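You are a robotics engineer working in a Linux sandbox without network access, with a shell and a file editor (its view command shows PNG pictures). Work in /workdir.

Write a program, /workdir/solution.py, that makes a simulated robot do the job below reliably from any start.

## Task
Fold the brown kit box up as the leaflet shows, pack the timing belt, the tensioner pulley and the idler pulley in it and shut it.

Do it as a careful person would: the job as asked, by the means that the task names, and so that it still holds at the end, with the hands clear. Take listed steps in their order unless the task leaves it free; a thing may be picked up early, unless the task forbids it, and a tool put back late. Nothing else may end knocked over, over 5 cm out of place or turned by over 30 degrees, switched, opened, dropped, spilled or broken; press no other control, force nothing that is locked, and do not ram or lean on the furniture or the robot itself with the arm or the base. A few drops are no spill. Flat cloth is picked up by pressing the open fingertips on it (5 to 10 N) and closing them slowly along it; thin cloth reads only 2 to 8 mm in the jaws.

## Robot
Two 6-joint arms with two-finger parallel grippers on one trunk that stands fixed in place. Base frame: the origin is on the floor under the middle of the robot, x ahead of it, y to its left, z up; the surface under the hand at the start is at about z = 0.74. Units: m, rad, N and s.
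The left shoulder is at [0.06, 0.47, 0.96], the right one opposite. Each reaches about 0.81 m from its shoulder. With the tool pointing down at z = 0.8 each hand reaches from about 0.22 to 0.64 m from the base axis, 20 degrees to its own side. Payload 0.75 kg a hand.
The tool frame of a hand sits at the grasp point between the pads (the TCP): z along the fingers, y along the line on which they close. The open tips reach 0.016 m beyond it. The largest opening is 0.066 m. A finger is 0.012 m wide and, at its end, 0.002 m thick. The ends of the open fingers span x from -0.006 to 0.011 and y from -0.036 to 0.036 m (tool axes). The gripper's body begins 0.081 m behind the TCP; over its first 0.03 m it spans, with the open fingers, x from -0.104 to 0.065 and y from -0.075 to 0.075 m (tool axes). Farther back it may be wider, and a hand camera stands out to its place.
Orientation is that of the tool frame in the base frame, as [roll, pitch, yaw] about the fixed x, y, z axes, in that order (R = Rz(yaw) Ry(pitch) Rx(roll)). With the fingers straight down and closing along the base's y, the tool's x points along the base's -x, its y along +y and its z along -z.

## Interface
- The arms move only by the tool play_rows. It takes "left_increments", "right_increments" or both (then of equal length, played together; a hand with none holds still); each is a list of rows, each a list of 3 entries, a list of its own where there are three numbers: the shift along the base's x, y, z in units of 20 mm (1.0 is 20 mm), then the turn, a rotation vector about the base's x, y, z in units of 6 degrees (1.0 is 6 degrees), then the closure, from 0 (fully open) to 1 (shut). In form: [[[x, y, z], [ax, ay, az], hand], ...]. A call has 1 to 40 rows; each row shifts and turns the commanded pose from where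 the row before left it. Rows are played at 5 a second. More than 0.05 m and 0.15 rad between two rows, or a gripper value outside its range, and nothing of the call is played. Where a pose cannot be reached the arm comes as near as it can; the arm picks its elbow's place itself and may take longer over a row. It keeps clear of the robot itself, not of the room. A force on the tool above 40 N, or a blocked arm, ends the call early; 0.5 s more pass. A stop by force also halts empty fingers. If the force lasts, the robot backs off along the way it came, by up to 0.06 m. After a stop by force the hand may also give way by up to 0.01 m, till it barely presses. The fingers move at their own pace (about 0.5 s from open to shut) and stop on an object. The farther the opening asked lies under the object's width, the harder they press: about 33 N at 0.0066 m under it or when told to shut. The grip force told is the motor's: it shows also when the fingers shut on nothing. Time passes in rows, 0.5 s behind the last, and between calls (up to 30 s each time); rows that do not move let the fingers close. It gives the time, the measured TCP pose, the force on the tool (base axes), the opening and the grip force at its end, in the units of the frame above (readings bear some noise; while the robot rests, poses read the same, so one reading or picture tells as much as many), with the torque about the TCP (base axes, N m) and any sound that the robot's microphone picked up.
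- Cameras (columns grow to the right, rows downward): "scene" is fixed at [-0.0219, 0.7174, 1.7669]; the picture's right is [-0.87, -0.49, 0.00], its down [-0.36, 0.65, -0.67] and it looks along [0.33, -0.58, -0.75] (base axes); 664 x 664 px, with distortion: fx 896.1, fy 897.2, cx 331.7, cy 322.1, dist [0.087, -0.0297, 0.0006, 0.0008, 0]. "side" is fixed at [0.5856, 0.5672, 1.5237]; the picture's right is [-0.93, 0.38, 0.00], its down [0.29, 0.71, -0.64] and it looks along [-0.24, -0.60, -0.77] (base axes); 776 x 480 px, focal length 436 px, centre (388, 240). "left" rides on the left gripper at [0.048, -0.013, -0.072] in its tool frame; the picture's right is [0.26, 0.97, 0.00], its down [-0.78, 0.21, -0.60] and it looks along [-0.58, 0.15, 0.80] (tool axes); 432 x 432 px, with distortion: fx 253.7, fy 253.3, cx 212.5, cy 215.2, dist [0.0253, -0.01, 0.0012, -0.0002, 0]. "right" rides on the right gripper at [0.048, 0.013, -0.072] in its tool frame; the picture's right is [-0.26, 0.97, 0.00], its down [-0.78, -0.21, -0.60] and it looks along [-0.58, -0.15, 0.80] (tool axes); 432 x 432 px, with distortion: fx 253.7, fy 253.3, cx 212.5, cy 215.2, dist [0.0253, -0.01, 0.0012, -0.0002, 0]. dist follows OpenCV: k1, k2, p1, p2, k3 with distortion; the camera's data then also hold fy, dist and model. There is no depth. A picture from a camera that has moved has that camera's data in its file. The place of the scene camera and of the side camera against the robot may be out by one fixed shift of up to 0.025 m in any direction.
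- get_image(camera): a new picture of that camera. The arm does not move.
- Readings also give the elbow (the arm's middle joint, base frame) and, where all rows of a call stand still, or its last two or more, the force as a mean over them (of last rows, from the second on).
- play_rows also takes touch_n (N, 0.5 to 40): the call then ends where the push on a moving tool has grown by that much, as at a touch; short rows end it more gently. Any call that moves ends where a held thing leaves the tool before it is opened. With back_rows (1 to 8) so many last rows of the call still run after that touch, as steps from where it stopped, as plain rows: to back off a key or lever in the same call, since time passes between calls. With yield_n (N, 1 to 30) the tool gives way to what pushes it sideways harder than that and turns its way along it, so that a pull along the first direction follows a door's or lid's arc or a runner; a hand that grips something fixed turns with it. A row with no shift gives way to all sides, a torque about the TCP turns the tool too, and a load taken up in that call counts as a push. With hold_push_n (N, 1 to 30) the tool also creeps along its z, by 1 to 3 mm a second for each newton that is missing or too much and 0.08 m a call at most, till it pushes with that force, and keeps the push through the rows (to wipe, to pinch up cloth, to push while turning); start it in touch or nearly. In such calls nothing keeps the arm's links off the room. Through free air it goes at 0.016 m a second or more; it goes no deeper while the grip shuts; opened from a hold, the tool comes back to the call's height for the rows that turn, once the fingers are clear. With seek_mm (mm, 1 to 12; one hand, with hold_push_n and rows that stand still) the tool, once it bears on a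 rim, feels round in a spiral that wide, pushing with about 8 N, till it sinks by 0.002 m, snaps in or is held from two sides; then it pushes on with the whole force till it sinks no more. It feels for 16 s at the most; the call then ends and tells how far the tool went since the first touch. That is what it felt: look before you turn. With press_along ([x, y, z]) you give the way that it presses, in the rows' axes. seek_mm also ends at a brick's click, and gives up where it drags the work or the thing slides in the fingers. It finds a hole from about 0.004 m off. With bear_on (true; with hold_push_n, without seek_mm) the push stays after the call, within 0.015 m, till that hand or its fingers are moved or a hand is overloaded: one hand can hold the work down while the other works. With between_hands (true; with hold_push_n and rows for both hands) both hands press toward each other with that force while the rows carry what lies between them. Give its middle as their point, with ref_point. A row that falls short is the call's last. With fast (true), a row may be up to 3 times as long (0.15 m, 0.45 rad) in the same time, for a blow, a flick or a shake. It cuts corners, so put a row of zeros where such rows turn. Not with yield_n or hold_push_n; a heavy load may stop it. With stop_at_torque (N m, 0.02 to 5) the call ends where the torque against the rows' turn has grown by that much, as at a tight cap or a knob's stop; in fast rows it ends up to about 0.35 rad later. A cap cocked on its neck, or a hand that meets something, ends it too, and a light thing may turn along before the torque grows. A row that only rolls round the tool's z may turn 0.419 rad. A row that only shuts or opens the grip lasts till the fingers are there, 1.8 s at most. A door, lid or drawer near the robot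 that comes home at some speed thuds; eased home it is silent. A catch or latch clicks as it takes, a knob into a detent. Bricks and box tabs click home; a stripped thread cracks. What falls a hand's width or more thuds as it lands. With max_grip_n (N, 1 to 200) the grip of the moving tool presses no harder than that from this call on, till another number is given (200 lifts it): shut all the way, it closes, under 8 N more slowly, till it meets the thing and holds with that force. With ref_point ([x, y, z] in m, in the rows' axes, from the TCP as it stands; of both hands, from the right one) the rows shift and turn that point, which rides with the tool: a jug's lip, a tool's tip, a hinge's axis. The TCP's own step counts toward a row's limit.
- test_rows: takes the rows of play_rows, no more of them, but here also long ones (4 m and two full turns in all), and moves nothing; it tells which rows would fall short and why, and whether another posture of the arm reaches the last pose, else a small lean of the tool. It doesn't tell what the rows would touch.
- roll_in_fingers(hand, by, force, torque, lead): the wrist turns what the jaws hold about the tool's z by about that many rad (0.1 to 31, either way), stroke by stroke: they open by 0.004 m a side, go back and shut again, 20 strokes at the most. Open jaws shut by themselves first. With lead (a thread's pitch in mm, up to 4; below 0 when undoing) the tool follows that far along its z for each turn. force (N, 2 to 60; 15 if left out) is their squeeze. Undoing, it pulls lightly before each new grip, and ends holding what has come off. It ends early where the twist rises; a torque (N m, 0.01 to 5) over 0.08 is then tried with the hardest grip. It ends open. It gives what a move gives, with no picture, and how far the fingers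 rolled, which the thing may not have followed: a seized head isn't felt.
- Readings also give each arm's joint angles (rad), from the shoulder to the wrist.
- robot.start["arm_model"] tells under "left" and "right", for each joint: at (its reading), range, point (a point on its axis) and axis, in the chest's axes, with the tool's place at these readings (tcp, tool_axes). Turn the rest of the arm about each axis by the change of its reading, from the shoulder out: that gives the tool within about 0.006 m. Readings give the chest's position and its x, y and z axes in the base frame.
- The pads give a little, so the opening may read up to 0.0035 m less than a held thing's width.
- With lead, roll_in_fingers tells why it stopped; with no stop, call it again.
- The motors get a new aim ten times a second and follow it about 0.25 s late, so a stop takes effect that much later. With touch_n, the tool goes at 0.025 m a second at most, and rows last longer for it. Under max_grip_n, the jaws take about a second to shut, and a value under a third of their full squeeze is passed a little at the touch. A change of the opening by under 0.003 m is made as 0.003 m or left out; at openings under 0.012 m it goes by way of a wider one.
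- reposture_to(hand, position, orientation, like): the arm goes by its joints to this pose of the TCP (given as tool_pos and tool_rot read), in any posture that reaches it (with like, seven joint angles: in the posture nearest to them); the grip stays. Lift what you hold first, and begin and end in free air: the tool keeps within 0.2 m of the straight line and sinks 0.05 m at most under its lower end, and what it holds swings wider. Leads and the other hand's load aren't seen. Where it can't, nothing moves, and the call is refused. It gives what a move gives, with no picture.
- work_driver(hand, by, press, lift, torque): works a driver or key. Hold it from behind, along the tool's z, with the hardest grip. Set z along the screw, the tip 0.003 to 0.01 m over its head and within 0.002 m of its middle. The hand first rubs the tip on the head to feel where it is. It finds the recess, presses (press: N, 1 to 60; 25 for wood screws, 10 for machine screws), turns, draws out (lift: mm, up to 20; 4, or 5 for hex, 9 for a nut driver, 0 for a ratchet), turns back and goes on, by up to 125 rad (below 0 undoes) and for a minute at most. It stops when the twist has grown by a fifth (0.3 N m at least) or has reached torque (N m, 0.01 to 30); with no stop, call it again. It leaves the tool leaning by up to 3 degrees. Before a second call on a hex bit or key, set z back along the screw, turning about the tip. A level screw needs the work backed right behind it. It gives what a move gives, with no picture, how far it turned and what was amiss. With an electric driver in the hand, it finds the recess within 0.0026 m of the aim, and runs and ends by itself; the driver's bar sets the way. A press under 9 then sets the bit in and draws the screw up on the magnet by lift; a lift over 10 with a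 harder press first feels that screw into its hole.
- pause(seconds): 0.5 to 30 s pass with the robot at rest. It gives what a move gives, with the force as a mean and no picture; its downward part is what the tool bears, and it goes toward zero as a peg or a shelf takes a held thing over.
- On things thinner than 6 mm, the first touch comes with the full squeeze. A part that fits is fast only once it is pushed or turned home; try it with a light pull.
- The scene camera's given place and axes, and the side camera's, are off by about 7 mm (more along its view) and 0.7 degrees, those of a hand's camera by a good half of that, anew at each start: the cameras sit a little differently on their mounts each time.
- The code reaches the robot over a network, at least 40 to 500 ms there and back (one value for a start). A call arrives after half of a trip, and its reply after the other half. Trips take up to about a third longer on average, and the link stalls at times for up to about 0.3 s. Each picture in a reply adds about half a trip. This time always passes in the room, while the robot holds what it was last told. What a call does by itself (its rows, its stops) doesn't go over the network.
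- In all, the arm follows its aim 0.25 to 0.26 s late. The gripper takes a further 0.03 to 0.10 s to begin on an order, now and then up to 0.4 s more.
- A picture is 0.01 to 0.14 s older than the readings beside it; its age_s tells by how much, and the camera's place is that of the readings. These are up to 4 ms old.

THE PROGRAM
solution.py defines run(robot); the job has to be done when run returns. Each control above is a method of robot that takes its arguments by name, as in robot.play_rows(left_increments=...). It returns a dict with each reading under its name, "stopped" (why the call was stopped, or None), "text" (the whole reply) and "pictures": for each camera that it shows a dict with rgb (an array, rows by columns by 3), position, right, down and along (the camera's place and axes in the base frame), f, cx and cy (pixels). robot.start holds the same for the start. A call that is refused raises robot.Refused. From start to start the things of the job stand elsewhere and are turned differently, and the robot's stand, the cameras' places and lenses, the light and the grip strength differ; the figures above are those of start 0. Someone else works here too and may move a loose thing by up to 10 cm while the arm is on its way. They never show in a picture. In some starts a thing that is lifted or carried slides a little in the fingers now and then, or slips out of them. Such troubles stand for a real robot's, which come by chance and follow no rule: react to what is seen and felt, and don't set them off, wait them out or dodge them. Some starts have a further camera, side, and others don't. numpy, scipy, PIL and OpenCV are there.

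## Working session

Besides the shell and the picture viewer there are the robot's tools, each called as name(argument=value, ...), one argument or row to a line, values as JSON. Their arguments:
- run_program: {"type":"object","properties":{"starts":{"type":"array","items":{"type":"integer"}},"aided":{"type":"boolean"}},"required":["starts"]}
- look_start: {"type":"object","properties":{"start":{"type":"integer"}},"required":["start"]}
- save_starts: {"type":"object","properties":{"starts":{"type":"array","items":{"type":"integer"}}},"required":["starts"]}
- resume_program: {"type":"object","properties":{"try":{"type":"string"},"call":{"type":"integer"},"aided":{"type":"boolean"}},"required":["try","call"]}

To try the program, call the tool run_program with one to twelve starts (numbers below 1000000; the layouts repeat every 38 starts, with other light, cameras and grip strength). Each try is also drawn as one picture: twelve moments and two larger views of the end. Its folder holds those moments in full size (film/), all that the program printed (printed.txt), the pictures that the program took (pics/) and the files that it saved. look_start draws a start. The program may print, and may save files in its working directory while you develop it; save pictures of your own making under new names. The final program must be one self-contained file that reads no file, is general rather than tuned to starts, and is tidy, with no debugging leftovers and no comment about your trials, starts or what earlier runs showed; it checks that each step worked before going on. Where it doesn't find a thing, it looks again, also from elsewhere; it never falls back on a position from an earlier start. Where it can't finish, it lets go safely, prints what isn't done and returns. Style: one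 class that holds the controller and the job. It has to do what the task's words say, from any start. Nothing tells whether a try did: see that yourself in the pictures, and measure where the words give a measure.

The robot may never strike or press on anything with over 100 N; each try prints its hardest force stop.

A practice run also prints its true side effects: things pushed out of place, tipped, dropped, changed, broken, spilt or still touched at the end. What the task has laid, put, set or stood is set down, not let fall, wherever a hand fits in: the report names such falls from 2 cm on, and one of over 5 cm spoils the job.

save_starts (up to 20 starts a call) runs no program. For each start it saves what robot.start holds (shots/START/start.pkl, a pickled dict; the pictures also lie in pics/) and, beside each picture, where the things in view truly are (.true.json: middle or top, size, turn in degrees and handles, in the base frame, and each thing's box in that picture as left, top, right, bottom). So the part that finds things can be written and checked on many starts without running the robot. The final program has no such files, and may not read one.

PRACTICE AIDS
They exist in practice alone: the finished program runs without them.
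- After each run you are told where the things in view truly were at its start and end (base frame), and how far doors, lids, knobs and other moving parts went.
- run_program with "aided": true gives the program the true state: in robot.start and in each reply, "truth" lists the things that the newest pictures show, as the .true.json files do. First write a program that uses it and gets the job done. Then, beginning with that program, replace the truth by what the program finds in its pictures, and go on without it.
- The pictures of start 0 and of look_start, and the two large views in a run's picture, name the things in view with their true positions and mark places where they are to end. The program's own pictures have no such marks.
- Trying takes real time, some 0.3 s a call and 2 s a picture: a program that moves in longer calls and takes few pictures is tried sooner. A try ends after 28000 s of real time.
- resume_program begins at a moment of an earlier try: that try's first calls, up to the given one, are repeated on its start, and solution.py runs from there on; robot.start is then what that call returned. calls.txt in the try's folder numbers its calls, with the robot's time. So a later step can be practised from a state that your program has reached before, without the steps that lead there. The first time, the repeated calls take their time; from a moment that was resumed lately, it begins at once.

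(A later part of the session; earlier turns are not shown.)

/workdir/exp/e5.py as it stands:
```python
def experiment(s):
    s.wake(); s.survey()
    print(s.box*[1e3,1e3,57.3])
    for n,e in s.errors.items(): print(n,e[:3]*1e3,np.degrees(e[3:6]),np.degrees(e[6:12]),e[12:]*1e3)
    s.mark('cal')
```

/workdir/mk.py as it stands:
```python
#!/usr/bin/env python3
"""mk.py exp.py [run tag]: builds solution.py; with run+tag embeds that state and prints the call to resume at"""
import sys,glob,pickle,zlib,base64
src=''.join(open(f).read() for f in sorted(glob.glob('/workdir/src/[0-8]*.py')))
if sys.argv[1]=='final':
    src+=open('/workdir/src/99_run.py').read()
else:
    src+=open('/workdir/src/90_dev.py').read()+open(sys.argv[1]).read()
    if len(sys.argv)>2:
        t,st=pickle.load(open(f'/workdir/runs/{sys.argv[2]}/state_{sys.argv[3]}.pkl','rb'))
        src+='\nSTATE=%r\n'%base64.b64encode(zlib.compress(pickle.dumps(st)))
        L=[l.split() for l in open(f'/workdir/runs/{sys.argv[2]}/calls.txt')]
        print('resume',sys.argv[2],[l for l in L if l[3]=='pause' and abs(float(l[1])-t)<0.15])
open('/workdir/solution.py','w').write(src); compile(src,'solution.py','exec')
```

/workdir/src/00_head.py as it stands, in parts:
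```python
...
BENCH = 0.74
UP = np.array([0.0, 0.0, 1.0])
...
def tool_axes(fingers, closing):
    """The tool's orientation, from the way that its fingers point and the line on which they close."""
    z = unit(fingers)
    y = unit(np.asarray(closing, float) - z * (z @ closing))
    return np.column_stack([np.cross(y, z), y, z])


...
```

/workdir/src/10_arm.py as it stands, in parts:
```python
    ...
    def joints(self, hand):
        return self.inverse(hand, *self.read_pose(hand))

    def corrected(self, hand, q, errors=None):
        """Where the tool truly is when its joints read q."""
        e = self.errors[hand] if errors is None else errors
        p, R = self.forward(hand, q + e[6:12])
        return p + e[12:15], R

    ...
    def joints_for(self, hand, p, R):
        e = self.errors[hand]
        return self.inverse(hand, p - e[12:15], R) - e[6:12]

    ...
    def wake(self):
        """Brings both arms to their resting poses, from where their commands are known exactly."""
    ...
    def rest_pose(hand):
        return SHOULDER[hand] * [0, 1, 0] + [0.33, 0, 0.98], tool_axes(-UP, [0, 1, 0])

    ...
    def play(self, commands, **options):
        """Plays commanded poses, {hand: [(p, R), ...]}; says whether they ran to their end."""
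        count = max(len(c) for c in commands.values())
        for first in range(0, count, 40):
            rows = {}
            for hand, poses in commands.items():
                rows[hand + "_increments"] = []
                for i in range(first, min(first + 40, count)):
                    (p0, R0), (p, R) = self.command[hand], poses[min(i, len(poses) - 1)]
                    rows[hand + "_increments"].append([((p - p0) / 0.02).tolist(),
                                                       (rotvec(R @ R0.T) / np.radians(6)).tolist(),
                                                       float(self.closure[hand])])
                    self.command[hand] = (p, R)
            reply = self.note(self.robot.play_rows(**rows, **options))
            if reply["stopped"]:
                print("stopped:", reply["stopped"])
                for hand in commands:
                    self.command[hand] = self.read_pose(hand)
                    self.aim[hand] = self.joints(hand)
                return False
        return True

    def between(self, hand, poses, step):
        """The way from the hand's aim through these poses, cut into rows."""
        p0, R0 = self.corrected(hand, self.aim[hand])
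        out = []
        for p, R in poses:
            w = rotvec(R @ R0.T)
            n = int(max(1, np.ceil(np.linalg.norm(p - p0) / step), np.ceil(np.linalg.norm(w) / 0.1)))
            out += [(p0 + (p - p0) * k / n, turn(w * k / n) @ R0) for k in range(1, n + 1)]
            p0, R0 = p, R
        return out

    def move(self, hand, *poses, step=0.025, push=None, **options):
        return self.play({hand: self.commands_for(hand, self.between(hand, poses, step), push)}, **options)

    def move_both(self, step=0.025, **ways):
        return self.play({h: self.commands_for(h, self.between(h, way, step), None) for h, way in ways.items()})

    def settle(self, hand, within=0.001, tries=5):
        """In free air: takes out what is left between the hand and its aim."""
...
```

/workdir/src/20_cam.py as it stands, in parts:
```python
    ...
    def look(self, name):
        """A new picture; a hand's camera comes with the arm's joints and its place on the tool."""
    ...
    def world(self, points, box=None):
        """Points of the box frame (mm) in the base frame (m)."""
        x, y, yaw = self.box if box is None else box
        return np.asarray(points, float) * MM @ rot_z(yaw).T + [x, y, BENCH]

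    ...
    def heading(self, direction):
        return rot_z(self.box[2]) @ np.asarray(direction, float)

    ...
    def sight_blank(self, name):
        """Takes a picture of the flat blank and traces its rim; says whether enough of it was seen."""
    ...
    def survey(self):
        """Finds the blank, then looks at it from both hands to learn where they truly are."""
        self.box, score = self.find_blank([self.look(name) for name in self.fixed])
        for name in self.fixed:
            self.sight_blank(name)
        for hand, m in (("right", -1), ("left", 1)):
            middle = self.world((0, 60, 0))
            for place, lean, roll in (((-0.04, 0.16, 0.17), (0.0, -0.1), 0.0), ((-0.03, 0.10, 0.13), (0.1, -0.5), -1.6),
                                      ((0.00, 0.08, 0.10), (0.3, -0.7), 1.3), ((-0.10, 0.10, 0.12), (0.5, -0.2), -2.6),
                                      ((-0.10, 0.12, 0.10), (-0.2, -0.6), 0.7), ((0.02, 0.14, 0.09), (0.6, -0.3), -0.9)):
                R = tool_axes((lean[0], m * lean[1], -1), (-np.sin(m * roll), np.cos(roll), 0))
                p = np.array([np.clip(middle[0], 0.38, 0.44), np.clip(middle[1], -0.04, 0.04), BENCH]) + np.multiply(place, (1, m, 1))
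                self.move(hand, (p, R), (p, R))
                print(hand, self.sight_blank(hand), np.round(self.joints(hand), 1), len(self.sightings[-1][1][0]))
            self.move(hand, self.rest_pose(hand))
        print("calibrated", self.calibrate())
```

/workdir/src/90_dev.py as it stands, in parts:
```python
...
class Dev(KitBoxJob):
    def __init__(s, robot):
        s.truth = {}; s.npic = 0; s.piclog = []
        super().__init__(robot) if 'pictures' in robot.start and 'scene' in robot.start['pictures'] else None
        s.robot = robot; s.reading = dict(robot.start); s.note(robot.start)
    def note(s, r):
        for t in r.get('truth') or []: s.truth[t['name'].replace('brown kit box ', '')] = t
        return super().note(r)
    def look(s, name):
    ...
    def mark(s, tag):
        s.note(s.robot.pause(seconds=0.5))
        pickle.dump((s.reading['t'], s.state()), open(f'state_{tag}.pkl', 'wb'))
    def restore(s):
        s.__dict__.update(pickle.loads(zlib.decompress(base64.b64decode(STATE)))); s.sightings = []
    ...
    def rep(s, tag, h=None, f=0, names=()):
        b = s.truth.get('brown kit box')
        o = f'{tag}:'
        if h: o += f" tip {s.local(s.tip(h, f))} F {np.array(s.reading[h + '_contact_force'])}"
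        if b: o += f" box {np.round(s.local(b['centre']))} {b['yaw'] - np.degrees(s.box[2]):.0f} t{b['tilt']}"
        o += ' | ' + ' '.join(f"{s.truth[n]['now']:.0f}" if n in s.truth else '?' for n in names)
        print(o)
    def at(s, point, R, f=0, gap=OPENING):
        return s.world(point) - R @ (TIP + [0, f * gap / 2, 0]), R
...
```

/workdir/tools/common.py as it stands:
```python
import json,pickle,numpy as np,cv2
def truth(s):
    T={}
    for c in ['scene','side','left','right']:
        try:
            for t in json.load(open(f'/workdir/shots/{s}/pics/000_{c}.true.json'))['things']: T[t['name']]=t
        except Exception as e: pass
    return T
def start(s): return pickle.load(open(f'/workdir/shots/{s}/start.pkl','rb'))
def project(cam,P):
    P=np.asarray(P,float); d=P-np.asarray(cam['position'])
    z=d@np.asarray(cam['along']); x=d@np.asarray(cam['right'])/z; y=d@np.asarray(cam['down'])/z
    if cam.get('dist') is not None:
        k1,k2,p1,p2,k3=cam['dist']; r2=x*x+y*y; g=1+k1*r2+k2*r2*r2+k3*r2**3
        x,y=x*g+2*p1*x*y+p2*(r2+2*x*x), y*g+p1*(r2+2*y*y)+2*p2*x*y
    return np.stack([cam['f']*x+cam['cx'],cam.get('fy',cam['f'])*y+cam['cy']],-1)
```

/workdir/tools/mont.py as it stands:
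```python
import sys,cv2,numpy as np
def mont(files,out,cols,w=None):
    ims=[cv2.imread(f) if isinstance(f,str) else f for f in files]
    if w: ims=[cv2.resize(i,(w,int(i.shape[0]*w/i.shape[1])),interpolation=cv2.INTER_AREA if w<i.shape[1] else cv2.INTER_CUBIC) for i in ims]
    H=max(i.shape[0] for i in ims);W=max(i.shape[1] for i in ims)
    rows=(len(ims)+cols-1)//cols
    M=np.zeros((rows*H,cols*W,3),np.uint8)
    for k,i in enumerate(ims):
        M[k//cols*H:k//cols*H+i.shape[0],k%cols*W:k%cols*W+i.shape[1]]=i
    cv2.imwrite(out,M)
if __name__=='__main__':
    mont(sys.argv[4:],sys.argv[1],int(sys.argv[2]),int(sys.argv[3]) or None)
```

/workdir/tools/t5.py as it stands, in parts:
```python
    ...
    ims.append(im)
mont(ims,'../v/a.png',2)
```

run_program(
  starts=[4],
  aided=true,
)

```text
start 4: the program ran to its end; ended at 80 s after 33 calls; force stops 0; side effects: none; picture: runs/007_start4/film.png
truly, at the start (base frame, m): brown kit box middle [0.396, -0.035, 0.741], turned -1.0 degrees; timing belt middle [0.674, 0.403, 0.751], turned -91.0 degrees; brown kit box inside top [0.396, -0.033, 0.743], turned -1.0 degrees; tensioner pulley middle [0.603, -0.294, 0.751], turned -123.0 degrees; idler pulley middle [0.453, -0.418, 0.751], turned -69.0 degrees; brown kit box inner wall middle [0.393, -0.205, 0.741], turned to 0.0 degrees (shut 90.0, open 0.0); brown kit box wall top middle [0.393, -0.178, 0.741], turned to -0.0 degrees (shut 90.0, open 0.0); brown kit box front wall middle [0.394, -0.151, 0.741], turned to -0.0 degrees (shut 90.0, open 0.0); brown kit box back wall middle [0.398, 0.081, 0.741], turned to -0.0 degrees (shut 90.0, open 0.0); brown kit box left front ear middle [0.273, -0.15, 0.741], turned to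 -0.0 degrees (shut 90.0, open 0.0); brown kit box left back ear middle [0.277, 0.082, 0.741], turned to 0.0 degrees (shut 90.0, open 0.0); brown kit box left side middle [0.275, -0.033, 0.741], turned to 0.0 degrees (shut 90.0, open 0.0); brown kit box lid middle [0.4, 0.191, 0.741], turned to 0.0 degrees (shut 90.0, open 0.0); brown kit box left lid wing middle [0.289, 0.196, 0.741], turned to 0.0 degrees (shut 90.0, open 0.0); brown kit box right front ear middle [0.514, -0.154, 0.741], turned to -0.0 degrees (shut 90.0, open 0.0); brown kit box right back ear middle [0.518, 0.078, 0.741], turned to 0.0 degrees (shut 90.0, open 0.0)
truly, at the end (base frame, m): brown kit box middle [0.396, -0.035, 0.741], turned -1.0 degrees; timing belt middle [0.674, 0.403, 0.751], turned -91.0 degrees; brown kit box inside top [0.396, -0.033, 0.743], turned -1.0 degrees; tensioner pulley middle [0.603, -0.294, 0.751], turned -123.0 degrees; idler pulley middle [0.453, -0.418, 0.751], turned -69.0 degrees; brown kit box lid flap middle [0.401, 0.297, 0.741], turned to 0.0 degrees (shut 90.0, open 0.0); brown kit box inner wall middle [0.393, -0.205, 0.741], turned to 0.0 degrees (shut 90.0, open 0.0); brown kit box lid middle [0.4, 0.191, 0.741], turned to 0.0 degrees (shut 90.0, open 0.0); brown kit box wall top middle [0.393, -0.178, 0.741], turned to -0.0 degrees (shut 90.0, open 0.0); brown kit box left lid wing middle [0.289, 0.196, 0.741], turned to 0.0 degrees (shut 90.0, open 0.0); brown kit box right lid wing middle [0.51, 0.193, 0.741], turned to 0.0 degrees (shut 90.0, open 0.0); brown kit box front wall middle [0.394, -0.151, 0.741], turned to -0.0 degrees (shut 90.0, open 0.0); brown kit box right front ear middle [0.514, -0.154, 0.741], turned to -0.0 degrees (shut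 90.0, open 0.0); brown kit box left front ear middle [0.273, -0.15, 0.741], turned to -0.0 degrees (shut 90.0, open 0.0); compound bottle middle [0.375, 0.855, 0.79], turned -90.0 degrees; brown kit box back wall middle [0.398, 0.081, 0.741], turned to -0.0 degrees (shut 90.0, open 0.0)
truly, parts that move: brown kit box inner wall turns from 90 (shut) to 0 (open) degrees: 0 at the start, 0 to 0 on the way, 0 at the end; brown kit box wall top turns from 90 (shut) to 0 (open) degrees: -0 at the start, -0 to -0 on the way, -0 at the end; brown kit box front wall turns from 90 (shut) to 0 (open) degrees: -0 at the start, -0 to -0 on the way, -0 at the end; brown kit box back wall turns from 90 (shut) to 0 (open) degrees: -0 at the start, -0 to -0 on the way, -0 at the end; brown kit box left front ear turns from 90 (shut) to 0 (open) degrees: -0 at the start, -0 to -0 on the way, -0 at the end; brown kit box left back ear turns from 90 (shut) to 0 (open) degrees: 0 at the start, 0 to 0 on the way, 0 at the end; brown kit box left side turns from 90 (shut) to 0 (open) degrees: 0 at the start, 0 to 0 on the way, 0 at the end; brown kit box lid turns from 90 (shut) to 0 (open) degrees: 0 at the start, 0 to 0 on the way, 0 at the end
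right True [0.8 0.3 1.6 0.1 1.1 0.8] 54
right True [ 0.8  0.4  1.7  0.4  0.6 -1.1] 102
right True [0.8 0.5 1.8 0.8 0.3 1.5] 33
right True [0.9 0.4 1.9 0.  0.1 3. ] 37
right True [ 0.8  0.7  1.4  0.4  1.1 -0.1] 57
right True [ 0.9  0.7  1.7 -1.6  0.5  0. ] 81
left True [-0.7  0.3  1.8 -0.1  1.1 -0.7] 59
left True [-0.7  0.3  1.9 -0.5  0.6  1.2] 62
left True [-0.7  0.4  1.9 -1.   0.3 -1.3] 31
left True [-0.9  0.3  2.1 -0.2  0.1 -3. ] 43
left True [-0.7  0.6  1.6 -0.4  1.1  0.1] 48
left True [-0.8  0.6  1.9  1.7  0.4 -0.3] 59
calibrated 0.6002152264821339
[401.  -34.4  -0.8]
left [ 5.3 -1.1 -6.6] [-0.2 -0.2 -0.2] [ 0.  -0.1 -0.1 -0.5 -1.4 -1.9] [ 0.3  3.  -0.6]
right [-5.6 -4.9  7.7] [ 0.3 -0.1  0.2] [ 0.5  0.1 -0.3  0.5 -2.2  1.5] [-0.4 -3.6  1.9]
scene [  3.8  19.5 -19.2] [ 0.2  0.4 -0.1] [] []
side [  5.3   9.6 -11.4] [ 0.2  0.  -0.2] [] []
```

```bash
cd /workdir; cat > exp/e6.py <<'E'
def experiment(s):
    s.restore(); s.look('scene')
    N=('left side','left front ear','left back ear')
    RL=tool_axes([0.15,-0.4,-1],s.heading([0,1,0]))
    a=np.radians(30); RR=tool_axes(s.heading([np.sin(a),0,-np.cos(a)]),s.heading([-1,0,0]))
    s.closure['left']=1
    s.move_both(left=[s.at((0,115,60),RL),s.at((0,115,8),RL)],right=[s.at((-152,-50,60),RR,1),s.at((-152,-50,8),RR,1)])
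    s.settle('left'); s.rep('L','left'); s.move('left',s.at((0,115,3),RL)); s.rep('L','left')
    for F in (4,8,12):
        s.move('left',s.at((0,115,3),RL),push=-UP*F); s.rep(F,'left')
    s.settle('right'); s.rep('R','right',1,N)
    for w in (4,2,1):
        s.move('right',s.at((-152,-50,w),RR,1)); s.settle('right',0.0007,2); s.rep(w,'right',1,N)
    s.look('right'); s.look('scene')
    for u in (-147,-144,-141,-138,-135):
        s.move('right',s.at((u,-50,1),RR,1)); s.rep(u,'right',1,N)
    s.look('right'); s.look('scene')
    for u,w in ((-135,5),(-135,10),(-133,16),(-125,22),(-115,28),(-105,30),(-96,30)):
        s.move('right',s.at((u,-50,w),RR,1)); s.rep((u,w),'right',1,N)
    s.look('right'); s.look('scene'); s.mark('up')
    for u,w in ((-110,30),(-130,25),(-150,25)):
        s.move('right',s.at((u,-50,w),RR,1)); s.rep((u,w),'right',1,N)
E
./mk.py exp/e6.py 007_start4 cal
```

```text
resume 007_start4 [['33', '79.9', 's', 'pause']]
```

resume_program(
  try="007_start4",
  call=33,
  aided=true,
)

```text
start 4: the program ran to its end; ended at 127 s after 47 calls; force stops 0; side effects: kit box back is still touched; picture: runs/008_start4/film.png
truly, at the start (base frame, m): brown kit box middle [0.396, -0.035, 0.741], turned -1.0 degrees; timing belt middle [0.674, 0.403, 0.751], turned -91.0 degrees; brown kit box inside top [0.396, -0.033, 0.743], turned -1.0 degrees; tensioner pulley middle [0.603, -0.294, 0.751], turned -123.0 degrees; idler pulley middle [0.453, -0.418, 0.751], turned -69.0 degrees; brown kit box inner wall middle [0.393, -0.205, 0.741], turned to 0.0 degrees (shut 90.0, open 0.0); brown kit box wall top middle [0.393, -0.178, 0.741], turned to -0.0 degrees (shut 90.0, open 0.0); brown kit box front wall middle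 [0.394, -0.151, 0.741], turned to -0.0 degrees (shut 90.0, open 0.0); brown kit box back wall middle [0.398, 0.081, 0.741], turned to -0.0 degrees (shut 90.0, open 0.0); brown kit box left front ear middle [0.273, -0.15, 0.741], turned to -0.0 degrees (shut 90.0, open 0.0); brown kit box left back ear middle [0.277, 0.082, 0.741], turned to 0.0 degrees (shut 90.0, open 0.0); brown kit box left side middle [0.275, -0.033, 0.741], turned to 0.0 degrees (shut 90.0, open 0.0); brown kit box lid middle [0.4, 0.191, 0.741], turned to 0.0 degrees (shut 90.0, open 0.0); brown kit box left lid wing middle [0.289, 0.196, 0.741], turned to 0.0 degrees (shut 90.0, open 0.0); brown kit box right front ear middle [0.514, -0.154, 0.741], turned to -0.0 degrees (shut 90.0, open 0.0); brown kit box right back ear middle [0.518, 0.078, 0.741], turned to 0.0 degrees (shut 90.0, open 0.0)
truly, at the end (base frame, m): brown kit box middle [0.399, -0.04, 0.742], turned -2.0 degrees; timing belt middle [0.674, 0.403, 0.751], turned -91.0 degrees; brown kit box inside top [0.399, -0.038, 0.743], turned -2.0 degrees; tensioner pulley middle [0.603, -0.294, 0.751], turned -123.0 degrees; idler pulley middle [0.453, -0.418, 0.751], turned -69.0 degrees; brown kit box right back ear middle [0.524, 0.071, 0.742], turned to 0.0 degrees (shut 90.0, open 0.0); brown kit box back wall middle [0.403, 0.076, 0.741], turned to -0.0 degrees (shut 90.0, open 0.0); brown kit box left side middle [0.279, -0.036, 0.742], turned to 0.0 degrees (shut 90.0, open 0.0); brown kit box left front ear middle [0.275, -0.153, 0.742], turned to 0.0 degrees (shut 90.0, open 0.0); brown kit box front wall middle [0.395, -0.155, 0.742], turned to 0.0 degrees (shut 90.0, open 0.0); brown kit box right lid wing middle [0.518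, 0.186, 0.742], turned to 0.0 degrees (shut 90.0, open 0.0); brown kit box lid middle [0.407, 0.186, 0.742], turned to 0.1 degrees (shut 90.0, open 0.0); brown kit box wall top middle [0.394, -0.183, 0.742], turned to -0.0 degrees (shut 90.0, open 0.0); brown kit box right side middle [0.52, -0.044, 0.742], turned to 0.0 degrees (shut 90.0, open 0.0); brown kit box inner wall middle [0.393, -0.21, 0.742], turned to -0.0 degrees (shut 90.0, open 0.0); brown kit box left back ear middle [0.283, 0.08, 0.742], turned to 0.0 degrees (shut 90.0, open 0.0)
truly, parts that move: brown kit box inner wall turns from 90 (shut) to 0 (open) degrees: 0 at the start, 0 to 0 on the way, -0 at the end; brown kit box wall top turns from 90 (shut) to 0 (open) degrees: -0 at the start, -0 to -0 on the way, -0 at the end; brown kit box front wall turns from 90 (shut) to 0 (open) degrees: -0 at the start, -0 to -0 on the way, 0 at the end; brown kit box back wall turns from 90 (shut) to 0 (open) degrees: -0 at the start, -0 to -0 on the way, -0 at the end; brown kit box left front ear turns from 90 (shut) to 0 (open) degrees: -0 at the start, -0 to -0 on the way, 0 at the end; brown kit box left back ear turns from 90 (shut) to 0 (open) degrees: 0 at the start, 0 to 0 on the way, 0 at the end; brown kit box left side turns from 90 (shut) to 0 (open) degrees: 0 at the start, 0 to 0 on the way, 0 at the end; brown kit box lid turns from 90 (shut) to 0 (open) degrees: 0 at the start, 0 to 0.1 on the way, 0.1 at the end
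L: tip [ 75.1 117.6   4.4] F [ 0.6 -2.7  0.8] box [-2. -6.  1.] -1 t0 | 
L: tip [ 75.5 117.6   4. ] F [-7.1  6.2 12. ] box [-2. -6.  1.] -1 t0 | 
4: tip [ 75.9 117.6   4. ] F [-7.5  6.2 15.6] box [-2. -6.  1.] -1 t0 | 
8: tip [ 75.9 117.6   3.9] F [-0.8  0.9 16.5] box [-2. -6.  1.] -1 t0 | 
12: tip [ 75.9 117.6   4. ] F [-0.8  0.5 19. ] box [-2. -6.  1.] -1 t0 | 
R: tip [-47.1 -72.5   7.5] F [ 2.6 -1.3 -1.3] box [-2. -6.  2.] -1 t0 | 0 0 0
4: tip [-47.1 -68.5   7.5] F [ 4.  -1.2  2.8] box [-2. -6.  1.] -1 t0 | 0 0 0
2: tip [-46.9 -65.6   7.4] F [ 2.3 -2.2  3.9] box [-2. -6.  1.] -1 t0 | 0 0 0
1: tip [-46.9 -63.1   7.3] F [ 3.1 -0.1  4.4] box [-2. -6.  1.] -1 t0 | 0 0 0
-147: tip [-45.6 -61.    7.4] F [-1.4 -3.5 12.3] box [-2. -6.  1.] -1 t0 | 0 0 0
-144: tip [-43.8 -59.8   7.6] F [-2.8 -2.  12.6] box [-2. -6.  1.] -1 t0 | 0 0 0
-141: tip [-40.6 -60.5   7.6] F [-2.1 -2.6 11.9] box [-2. -6.  1.] -1 t0 | 0 0 0
-138: tip [-37.9 -60.1   7.5] F [-1.3 -2.7 12.5] box [-2. -6.  1.] -1 t0 | 0 0 0
-135: tip [-35.  -60.6   7.5] F [-2.1 -3.9 10.9] box [-2. -6.  1.] -1 t0 | 0 0 0
(-135, 5): tip [-35.2 -62.7   7.4] F [ 0.6  4.1 -0.5] box [-2. -6.  2.] -1 t0 | 0 0 0
(-135, 10): tip [-36.9 -65.7   7.7] F [ 1.7  3.7 -3.4] box [-2. -6.  2.] -1 t0 | 0 0 0
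(-133, 16): tip [-36.1 -67.2  12.2] F [-0.2 -0.4 -3.3] box [-2. -6.  2.] -1 t0 | 0 0 0
(-125, 22): tip [-27.8 -68.6  17.6] F [-0.4 -1.6 -3.6] box [-2. -6.  2.] -1 t0 | 0 0 0
(-115, 28): tip [-18.1 -69.4  24.4] F [-0.7 -0.5 -2.5] box [-2. -6.  2.] -1 t0 | 0 0 0
(-105, 30): tip [ -7.5 -68.1  25.8] F [-3.2 -4.   2.4] box [-2. -6.  2.] -1 t0 | 0 0 0
(-96, 30): tip [  1.1 -67.4  24.7] F [-3.4 -4.6  2.1] box [-2. -6.  2.] -1 t0 | 0 0 0
(-110, 30): tip [-12.1 -68.8  24.7] F [ 1.7  4.5 -3.2] box [-2. -6.  2.] -1 t0 | 0 0 0
(-130, 25): tip [-34.2 -68.6  20.3] F [ 2.2  5.  -3.5] box [-2. -6.  2.] -1 t0 | 0 0 0
(-150, 25): tip [-45.8 -74.   21.8] F [ 6.5  5.4 -5.3] box [-2. -6.  2.] -1 t0 | 0 0 0
```

```bash
cd /workdir; cat runs/008_start4/calls.txt | sed -n 30,40p; ls runs/008_start4/pics; python3 - <<'E'
import pickle,numpy as np
np.set_printoptions(precision=3,suppress=True)
t,st=pickle.load(open('runs/007_start4/state_cal.pkl','rb'))
print(st['command'],st['aim'])
P=pickle.load(open('runs/008_start4/pics.pkl','rb'))
for p,T,s in P[:2]: print(p['name'],p.get('joints'),s['aim'],s['command'])
E
python3 tools/mont.py v/a.png 2 0 $(ls runs/008_start4/pics/*scene.png | tail -2)
```

```text
30 73.6 s play_rows
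31 73.8 s get_image
32 77.9 s play_rows
33 79.9 s pause
34 80.2 s get_image
35 85.4 s play_rows
36 86.3 s play_rows
37 87.3 s play_rows
38 88.4 s play_rows
39 89.3 s play_rows
40 90.3 s play_rows
046_scene.json
046_scene.png
075_right.json
075_right.png
076_scene.json
076_scene.png
082_right.json
082_right.png
083_scene.json
083_scene.png
092_right.json
092_right.png
093_scene.json
093_scene.png
{'left': (array([0.335, 0.471, 0.988]), array([[-1.   , -0.001,  0.027],
       [-0.001,  1.   , -0.002],
       [-0.027, -0.002, -1.   ]])), 'right': (array([ 0.335, -0.471,  0.988]), array([[-1.   ,  0.001,  0.027],
       [ 0.001,  1.   ,  0.002],
       [-0.027,  0.002, -1.   ]]))} {'left': array([ 0.   , -0.255,  2.115,  0.   ,  1.281,  0.   ]), 'right': array([ 0.   , -0.255,  2.115,  0.   ,  1.281,  0.   ])}
scene None {'left': array([ 0.   , -0.255,  2.115,  0.   ,  1.281,  0.   ]), 'right': array([ 0.   , -0.255,  2.115,  0.   ,  1.281,  0.   ])} {'left': (array([0.335, 0.471, 0.988]), array([[-1.   , -0.001,  0.027],
       [-0.001,  1.   , -0.002],
       [-0.027, -0.002, -1.   ]])), 'right': (array([ 0.335, -0.471,  0.988]), array([[-1.   ,  0.001,  0.027],
       [ 0.001,  1.   ,  0.002],
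       [-0.027,  0.002, -1.   ]]))}
right [ 1.209  0.695  1.886 -1.537  0.703 -0.514] {'left': array([-0.783,  0.676,  1.693, -0.391,  0.459, -0.372]), 'right': array([ 1.291,  0.598,  1.856, -0.826,  0.764,  0.353])} {'left': (array([0.402, 0.097, 0.754]), array([[-0.992,  0.054,  0.118],
       [ 0.009,  0.936, -0.351],
       [-0.129, -0.347, -0.929]])), 'right': (array([ 0.271, -0.064,  0.8  ]), array([[-0.035, -0.848,  0.529],
       [-0.999,  0.047,  0.009],
       [-0.032, -0.528, -0.849]]))}
```

View /workdir/v/a.png

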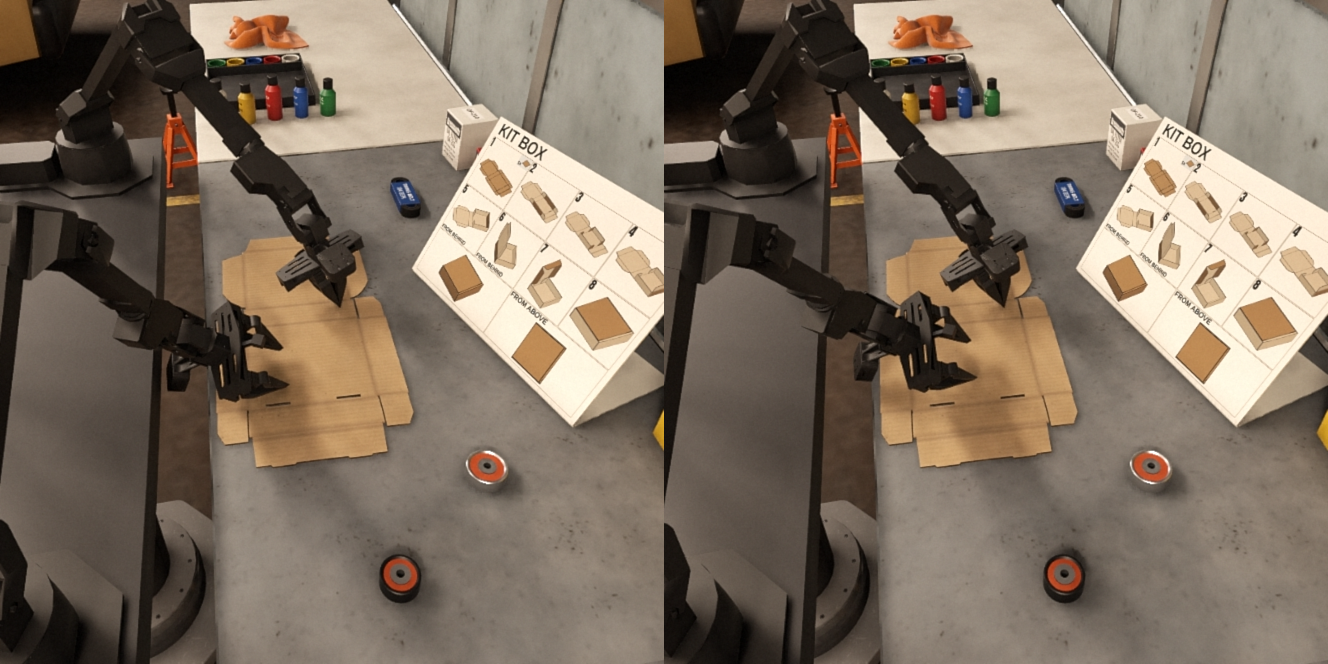

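```bash
cd /workdir; python3 - <<'E'
s=open('src/90_dev.py').read()
s=s.replace("        return super().note(r)","        ex=[l for l in (r.get('text') or '').split('\\n') if l and not l.startswith(('t:','left_','right_','chest ','left joints allow','right joints allow','truth'))]\n        if ex: print('   >>',' | '.join(ex)[:400])\n        return super().note(r)")
open('src/90_dev.py','w').write(s)
E
./mk.py exp/e5.py
cd tools; python3 - <<'E'
from common import *
from mont import mont
ims=[]
y,x=np.meshgrid(np.arange(0.62,-0.62,-0.004),np.arange(0.85,0.1,-0.004))
for s in range(38):
    d=start(s); P=np.stack([x,y,0*x+0.74],-1); 
    cam=d['pictures']['scene']; p=project(cam,P).astype(np.float32); a=cv2.remap(cam['rgb'][...,::-1],p[...,0],p[...,1],cv2.INTER_LINEAR)
    cam=d['pictures']['side']; p=project(cam,P).astype(np.float32); b=cv2.remap(cam['rgb'][...,::-1],p[...,0],p[...,1],cv2.INTER_LINEAR)
    im=np.where((a.max(2,keepdims=True)<55),b,a).copy()
    for X in (0.2,0.4,0.6): im[int((0.85-X)/0.004),::3]=(0,255,0)
    for Y in (-0.4,0,0.4): im[::3,int((0.62-Y)/0.004)]=(0,255,0)
    cv2.putText(im,str(s),(2,14),0,0.5,(0,255,255)); ims.append(im)
mont(ims,'../v/a.png',6)
E
```

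```text
(no output)
```

View /workdir/v/a.png

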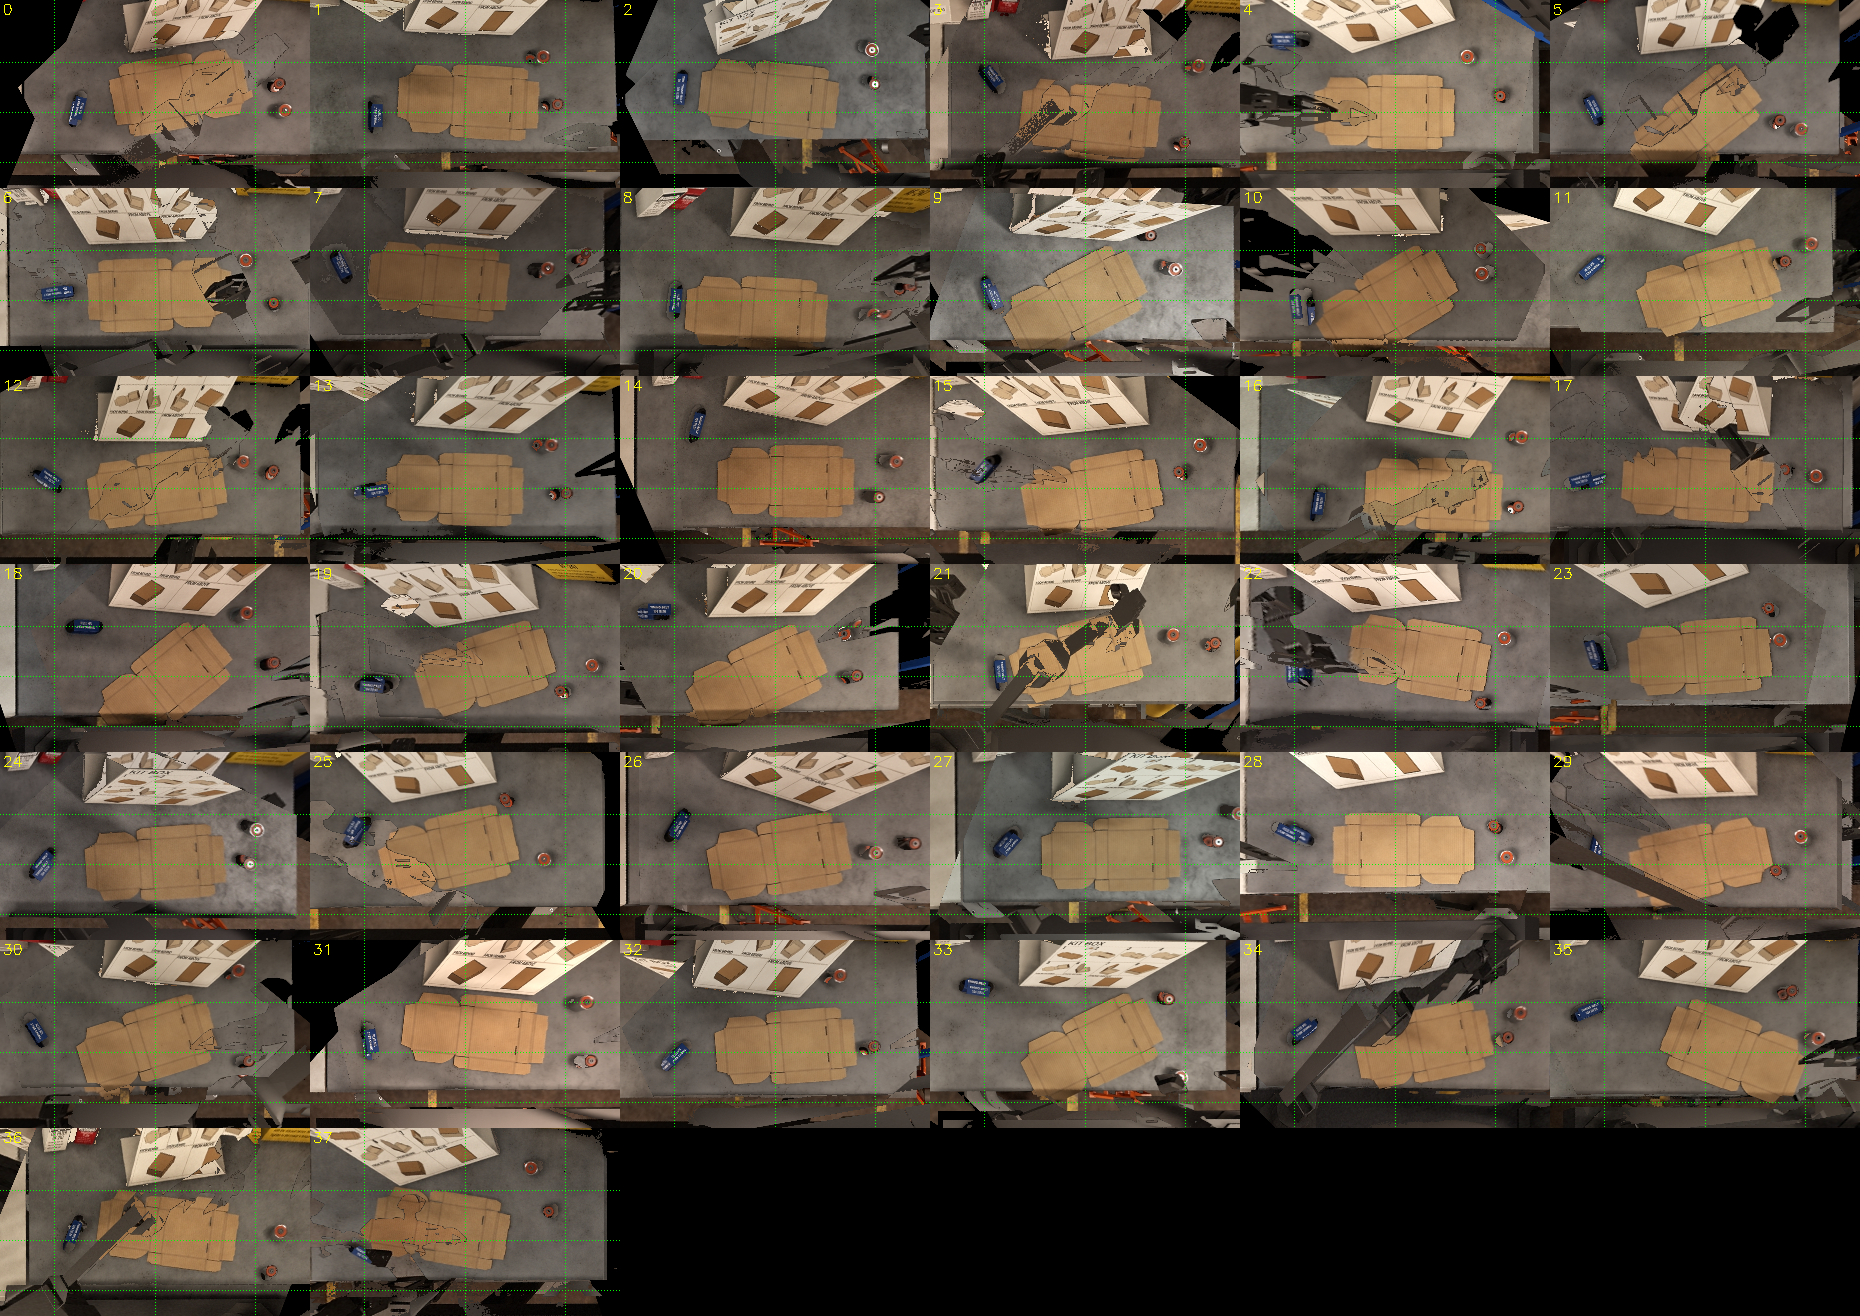

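run_program(
  starts=[4],
  aided=true,
)

```text
start 4: the program ran to its end; ended at 80 s after 33 calls; force stops 0; side effects: none; picture: runs/009_start4/film.png
truly, at the start (base frame, m): brown kit box middle [0.396, -0.035, 0.741], turned -1.0 degrees; timing belt middle [0.674, 0.403, 0.751], turned -91.0 degrees; brown kit box inside top [0.396, -0.033, 0.743], turned -1.0 degrees; tensioner pulley middle [0.603, -0.294, 0.751], turned -123.0 degrees; idler pulley middle [0.453, -0.418, 0.751], turned -69.0 degrees; brown kit box inner wall middle [0.393, -0.205, 0.741], turned to 0.0 degrees (shut 90.0, open 0.0); brown kit box wall top middle [0.393, -0.178, 0.741], turned to -0.0 degrees (shut 90.0, open 0.0); brown kit box front wall middle [0.394, -0.151, 0.741], turned to -0.0 degrees (shut 90.0, open 0.0); brown kit box back wall middle [0.398, 0.081, 0.741], turned to -0.0 degrees (shut 90.0, open 0.0); brown kit box left front ear middle [0.273, -0.15, 0.741], turned to -0.0 degrees (shut 90.0, open 0.0); brown kit box left back ear middle [0.277, 0.082, 0.741], turned to 0.0 degrees (shut 90.0, open 0.0); brown kit box left side middle [0.275, -0.033, 0.741], turned to 0.0 degrees (shut 90.0, open 0.0); brown kit box lid middle [0.4, 0.191, 0.741], turned to 0.0 degrees (shut 90.0, open 0.0); brown kit box left lid wing middle [0.289, 0.196, 0.741], turned to 0.0 degrees (shut 90.0, open 0.0); brown kit box right front ear middle [0.514, -0.154, 0.741], turned to -0.0 degrees (shut 90.0, open 0.0); brown kit box right back ear middle [0.518, 0.078, 0.741], turned to 0.0 degrees (shut 90.0, open 0.0)
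truly, at the end (base frame, m): brown kit box middle [0.396, -0.035, 0.741], turned -1.0 degrees; timing belt middle [0.674, 0.403, 0.751], turned -91.0 degrees; brown kit box inside top [0.396, -0.033, 0.743], turned -1.0 degrees; tensioner pulley middle [0.603, -0.294, 0.751], turned -123.0 degrees; idler pulley middle [0.453, -0.418, 0.751], turned -69.0 degrees; brown kit box lid flap middle [0.401, 0.297, 0.741], turned to 0.0 degrees (shut 90.0, open 0.0); brown kit box inner wall middle [0.393, -0.205, 0.741], turned to 0.0 degrees (shut 90.0, open 0.0); brown kit box lid middle [0.4, 0.191, 0.741], turned to 0.0 degrees (shut 90.0, open 0.0); brown kit box wall top middle [0.393, -0.178, 0.741], turned to -0.0 degrees (shut 90.0, open 0.0); brown kit box left lid wing middle [0.289, 0.196, 0.741], turned to 0.0 degrees (shut 90.0, open 0.0); brown kit box right lid wing middle [0.51, 0.193, 0.741], turned to 0.0 degrees (shut 90.0, open 0.0); brown kit box front wall middle [0.394, -0.151, 0.741], turned to -0.0 degrees (shut 90.0, open 0.0); brown kit box right front ear middle [0.514, -0.154, 0.741], turned to -0.0 degrees (shut 90.0, open 0.0); brown kit box left front ear middle [0.273, -0.15, 0.741], turned to -0.0 degrees (shut 90.0, open 0.0); compound bottle middle [0.375, 0.855, 0.79], turned -90.0 degrees; brown kit box back wall middle [0.398, 0.081, 0.741], turned to -0.0 degrees (shut 90.0, open 0.0)
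truly, parts that move: brown kit box inner wall turns from 90 (shut) to 0 (open) degrees: 0 at the start, 0 to 0 on the way, 0 at the end; brown kit box wall top turns from 90 (shut) to 0 (open) degrees: -0 at the start, -0 to -0 on the way, -0 at the end; brown kit box front wall turns from 90 (shut) to 0 (open) degrees: -0 at the start, -0 to -0 on the way, -0 at the end; brown kit box back wall turns from 90 (shut) to 0 (open) degrees: -0 at the start, -0 to -0 on the way, -0 at the end; brown kit box left front ear turns from 90 (shut) to 0 (open) degrees: -0 at the start, -0 to -0 on the way, -0 at the end; brown kit box left back ear turns from 90 (shut) to 0 (open) degrees: 0 at the start, 0 to 0 on the way, 0 at the end; brown kit box left side turns from 90 (shut) to 0 (open) degrees: 0 at the start, 0 to 0 on the way, 0 at the end; brown kit box lid turns from 90 (shut) to 0 (open) degrees: 0 at the start, 0 to 0 on the way, 0 at the end
right True [0.8 0.3 1.6 0.1 1.1 0.8] 53
right True [ 0.8  0.4  1.7  0.4  0.6 -1.1] 101
right True [0.8 0.5 1.8 0.8 0.3 1.5] 34
   >> right hand out of reach, approached as far as the arm can: row 8 (row 8: joint 6 at its end (1 is at the shoulder); short by 0.005 m and 0.105 rad)
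right True [0.9 0.4 1.9 0.  0.1 3. ] 38
right True [ 0.8  0.7  1.4  0.4  1.1 -0.1] 56
right True [ 0.9  0.7  1.7 -1.6  0.5  0. ] 81
left True [-0.7  0.3  1.8 -0.1  1.1 -0.7] 59
left True [-0.7  0.3  1.9 -0.5  0.6  1.2] 84
left True [-0.7  0.4  1.9 -1.   0.3 -1.3] 34
   >> left hand out of reach, approached as far as the arm can: row 9 (row 9: joint 6 at its end (1 is at the shoulder); short by 0.004 m and 0.052 rad)
left True [-0.9  0.3  2.1 -0.2  0.1 -2.9] 43
left True [-0.7  0.6  1.6 -0.4  1.1  0.1] 48
left True [-0.8  0.6  1.9  1.7  0.4 -0.3] 61
calibrated 0.20289724495690056
[401.9 -34.2  -0.8]
left [ 5.4 -1.3 -7.2] [-0.2 -0.2 -0.2] [ 0.  -0.  -0.3 -0.3 -1.3 -1.9] [ 0.3  3.2 -1. ]
right [-5.3 -5.3  6.6] [ 0.2 -0.1  0.2] [ 0.5  0.2 -0.5  0.5 -2.2  1.5] [-0.4 -3.9  0.3]
scene [  4.2  19.7 -19. ] [ 0.2  0.4 -0.1] [] []
side [  5.2   9.7 -11.3] [ 0.2  0.  -0.2] [] []
```

```bash
cd /workdir; python3 - <<'E'
s=open('src/10_arm.py').read()
s=s.replace('''    def move_both(self''','''    def swing(self, hand, p, R):
        """The way to a pose by the joints, for long turns in free air."""
        start, goal = self.aim[hand], self.joints_for(hand, p, R)
        n = int(np.ceil(np.abs((goal - start) / [0.05, 0.05, 0.06, 0.07, 0.07, 0.09]).max())) + 1
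        return [self.corrected(hand, start + (goal - start) * k / n) for k in range(1, n + 1)]

    def move_both(self''')
s=s.replace('''            if reply["stopped"]:
                print("stopped:", reply["stopped"])''','''            if reply["stopped"] or "out of reach" in reply["text"]:
                print("stopped:", reply["stopped"])''')
s=s.replace("np.ceil(np.linalg.norm(w) / 0.1)","np.ceil(np.linalg.norm(w) / 0.12)")
open('src/10_arm.py','w').write(s)
s=open('src/20_cam.py').read()
i=s.index('            middle = self.world((0, 60, 0))'); j=s.index('        print("calibrated"')
s=s[:i]+'''            middle = self.world((0, 60, 0))
            for place, lean, roll in (((-0.04, 0.16, 0.17), (0.0, -0.1), 0.0), ((-0.02, 0.12, 0.11), (0.0, -0.5), 1.3),
                                      ((-0.09, 0.14, 0.13), (-0.3, -0.3), 0.6), ((0.00, 0.13, 0.10), (0.4, -0.1), -0.9),
                                      ((-0.03, 0.10, 0.13), (0.1, -0.3), -1.8), ((-0.05, 0.12, 0.11), (0.2, -0.1), -3.1)):
                R = tool_axes((lean[0], m * lean[1], -1), (-np.sin(m * roll), np.cos(roll), 0))
                p = np.array([np.clip(middle[0], 0.38, 0.44), np.clip(middle[1], -0.04, 0.04), BENCH]) + np.multiply(place, (1, m, 1))
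                self.move(hand, *self.swing(hand, p, R), (p, R), step=0.04)
                print(hand, self.sight_blank(hand), np.round(self.joints(hand), 1), len(self.sightings[-1][1][0]))
            self.move(hand, *self.swing(hand, *self.rest_pose(hand)), step=0.04)
'''+s[j:]
open('src/20_cam.py','w').write(s)
s=open('exp/e6.py').read()
s=s.replace("s.restore(); s.look('scene')","s.wake(); s.survey(); s.mark('cal'); s.look('scene')").replace("np.radians(30)","np.radians(15)")
s=s.replace("left=[s.at((0,115,60),RL),s.at((0,115,8),RL)],right=[s.at((-152,-50,60),RR,1),","left=s.swing('left',*s.at((0,115,60),RL))+[s.at((0,115,8),RL)],right=s.swing('right',*s.at((-152,-50,60),RR,1))+[")
open('exp/e6.py','w').write(s)
E
./mk.py exp/e6.py
```

```text
(no output)
```

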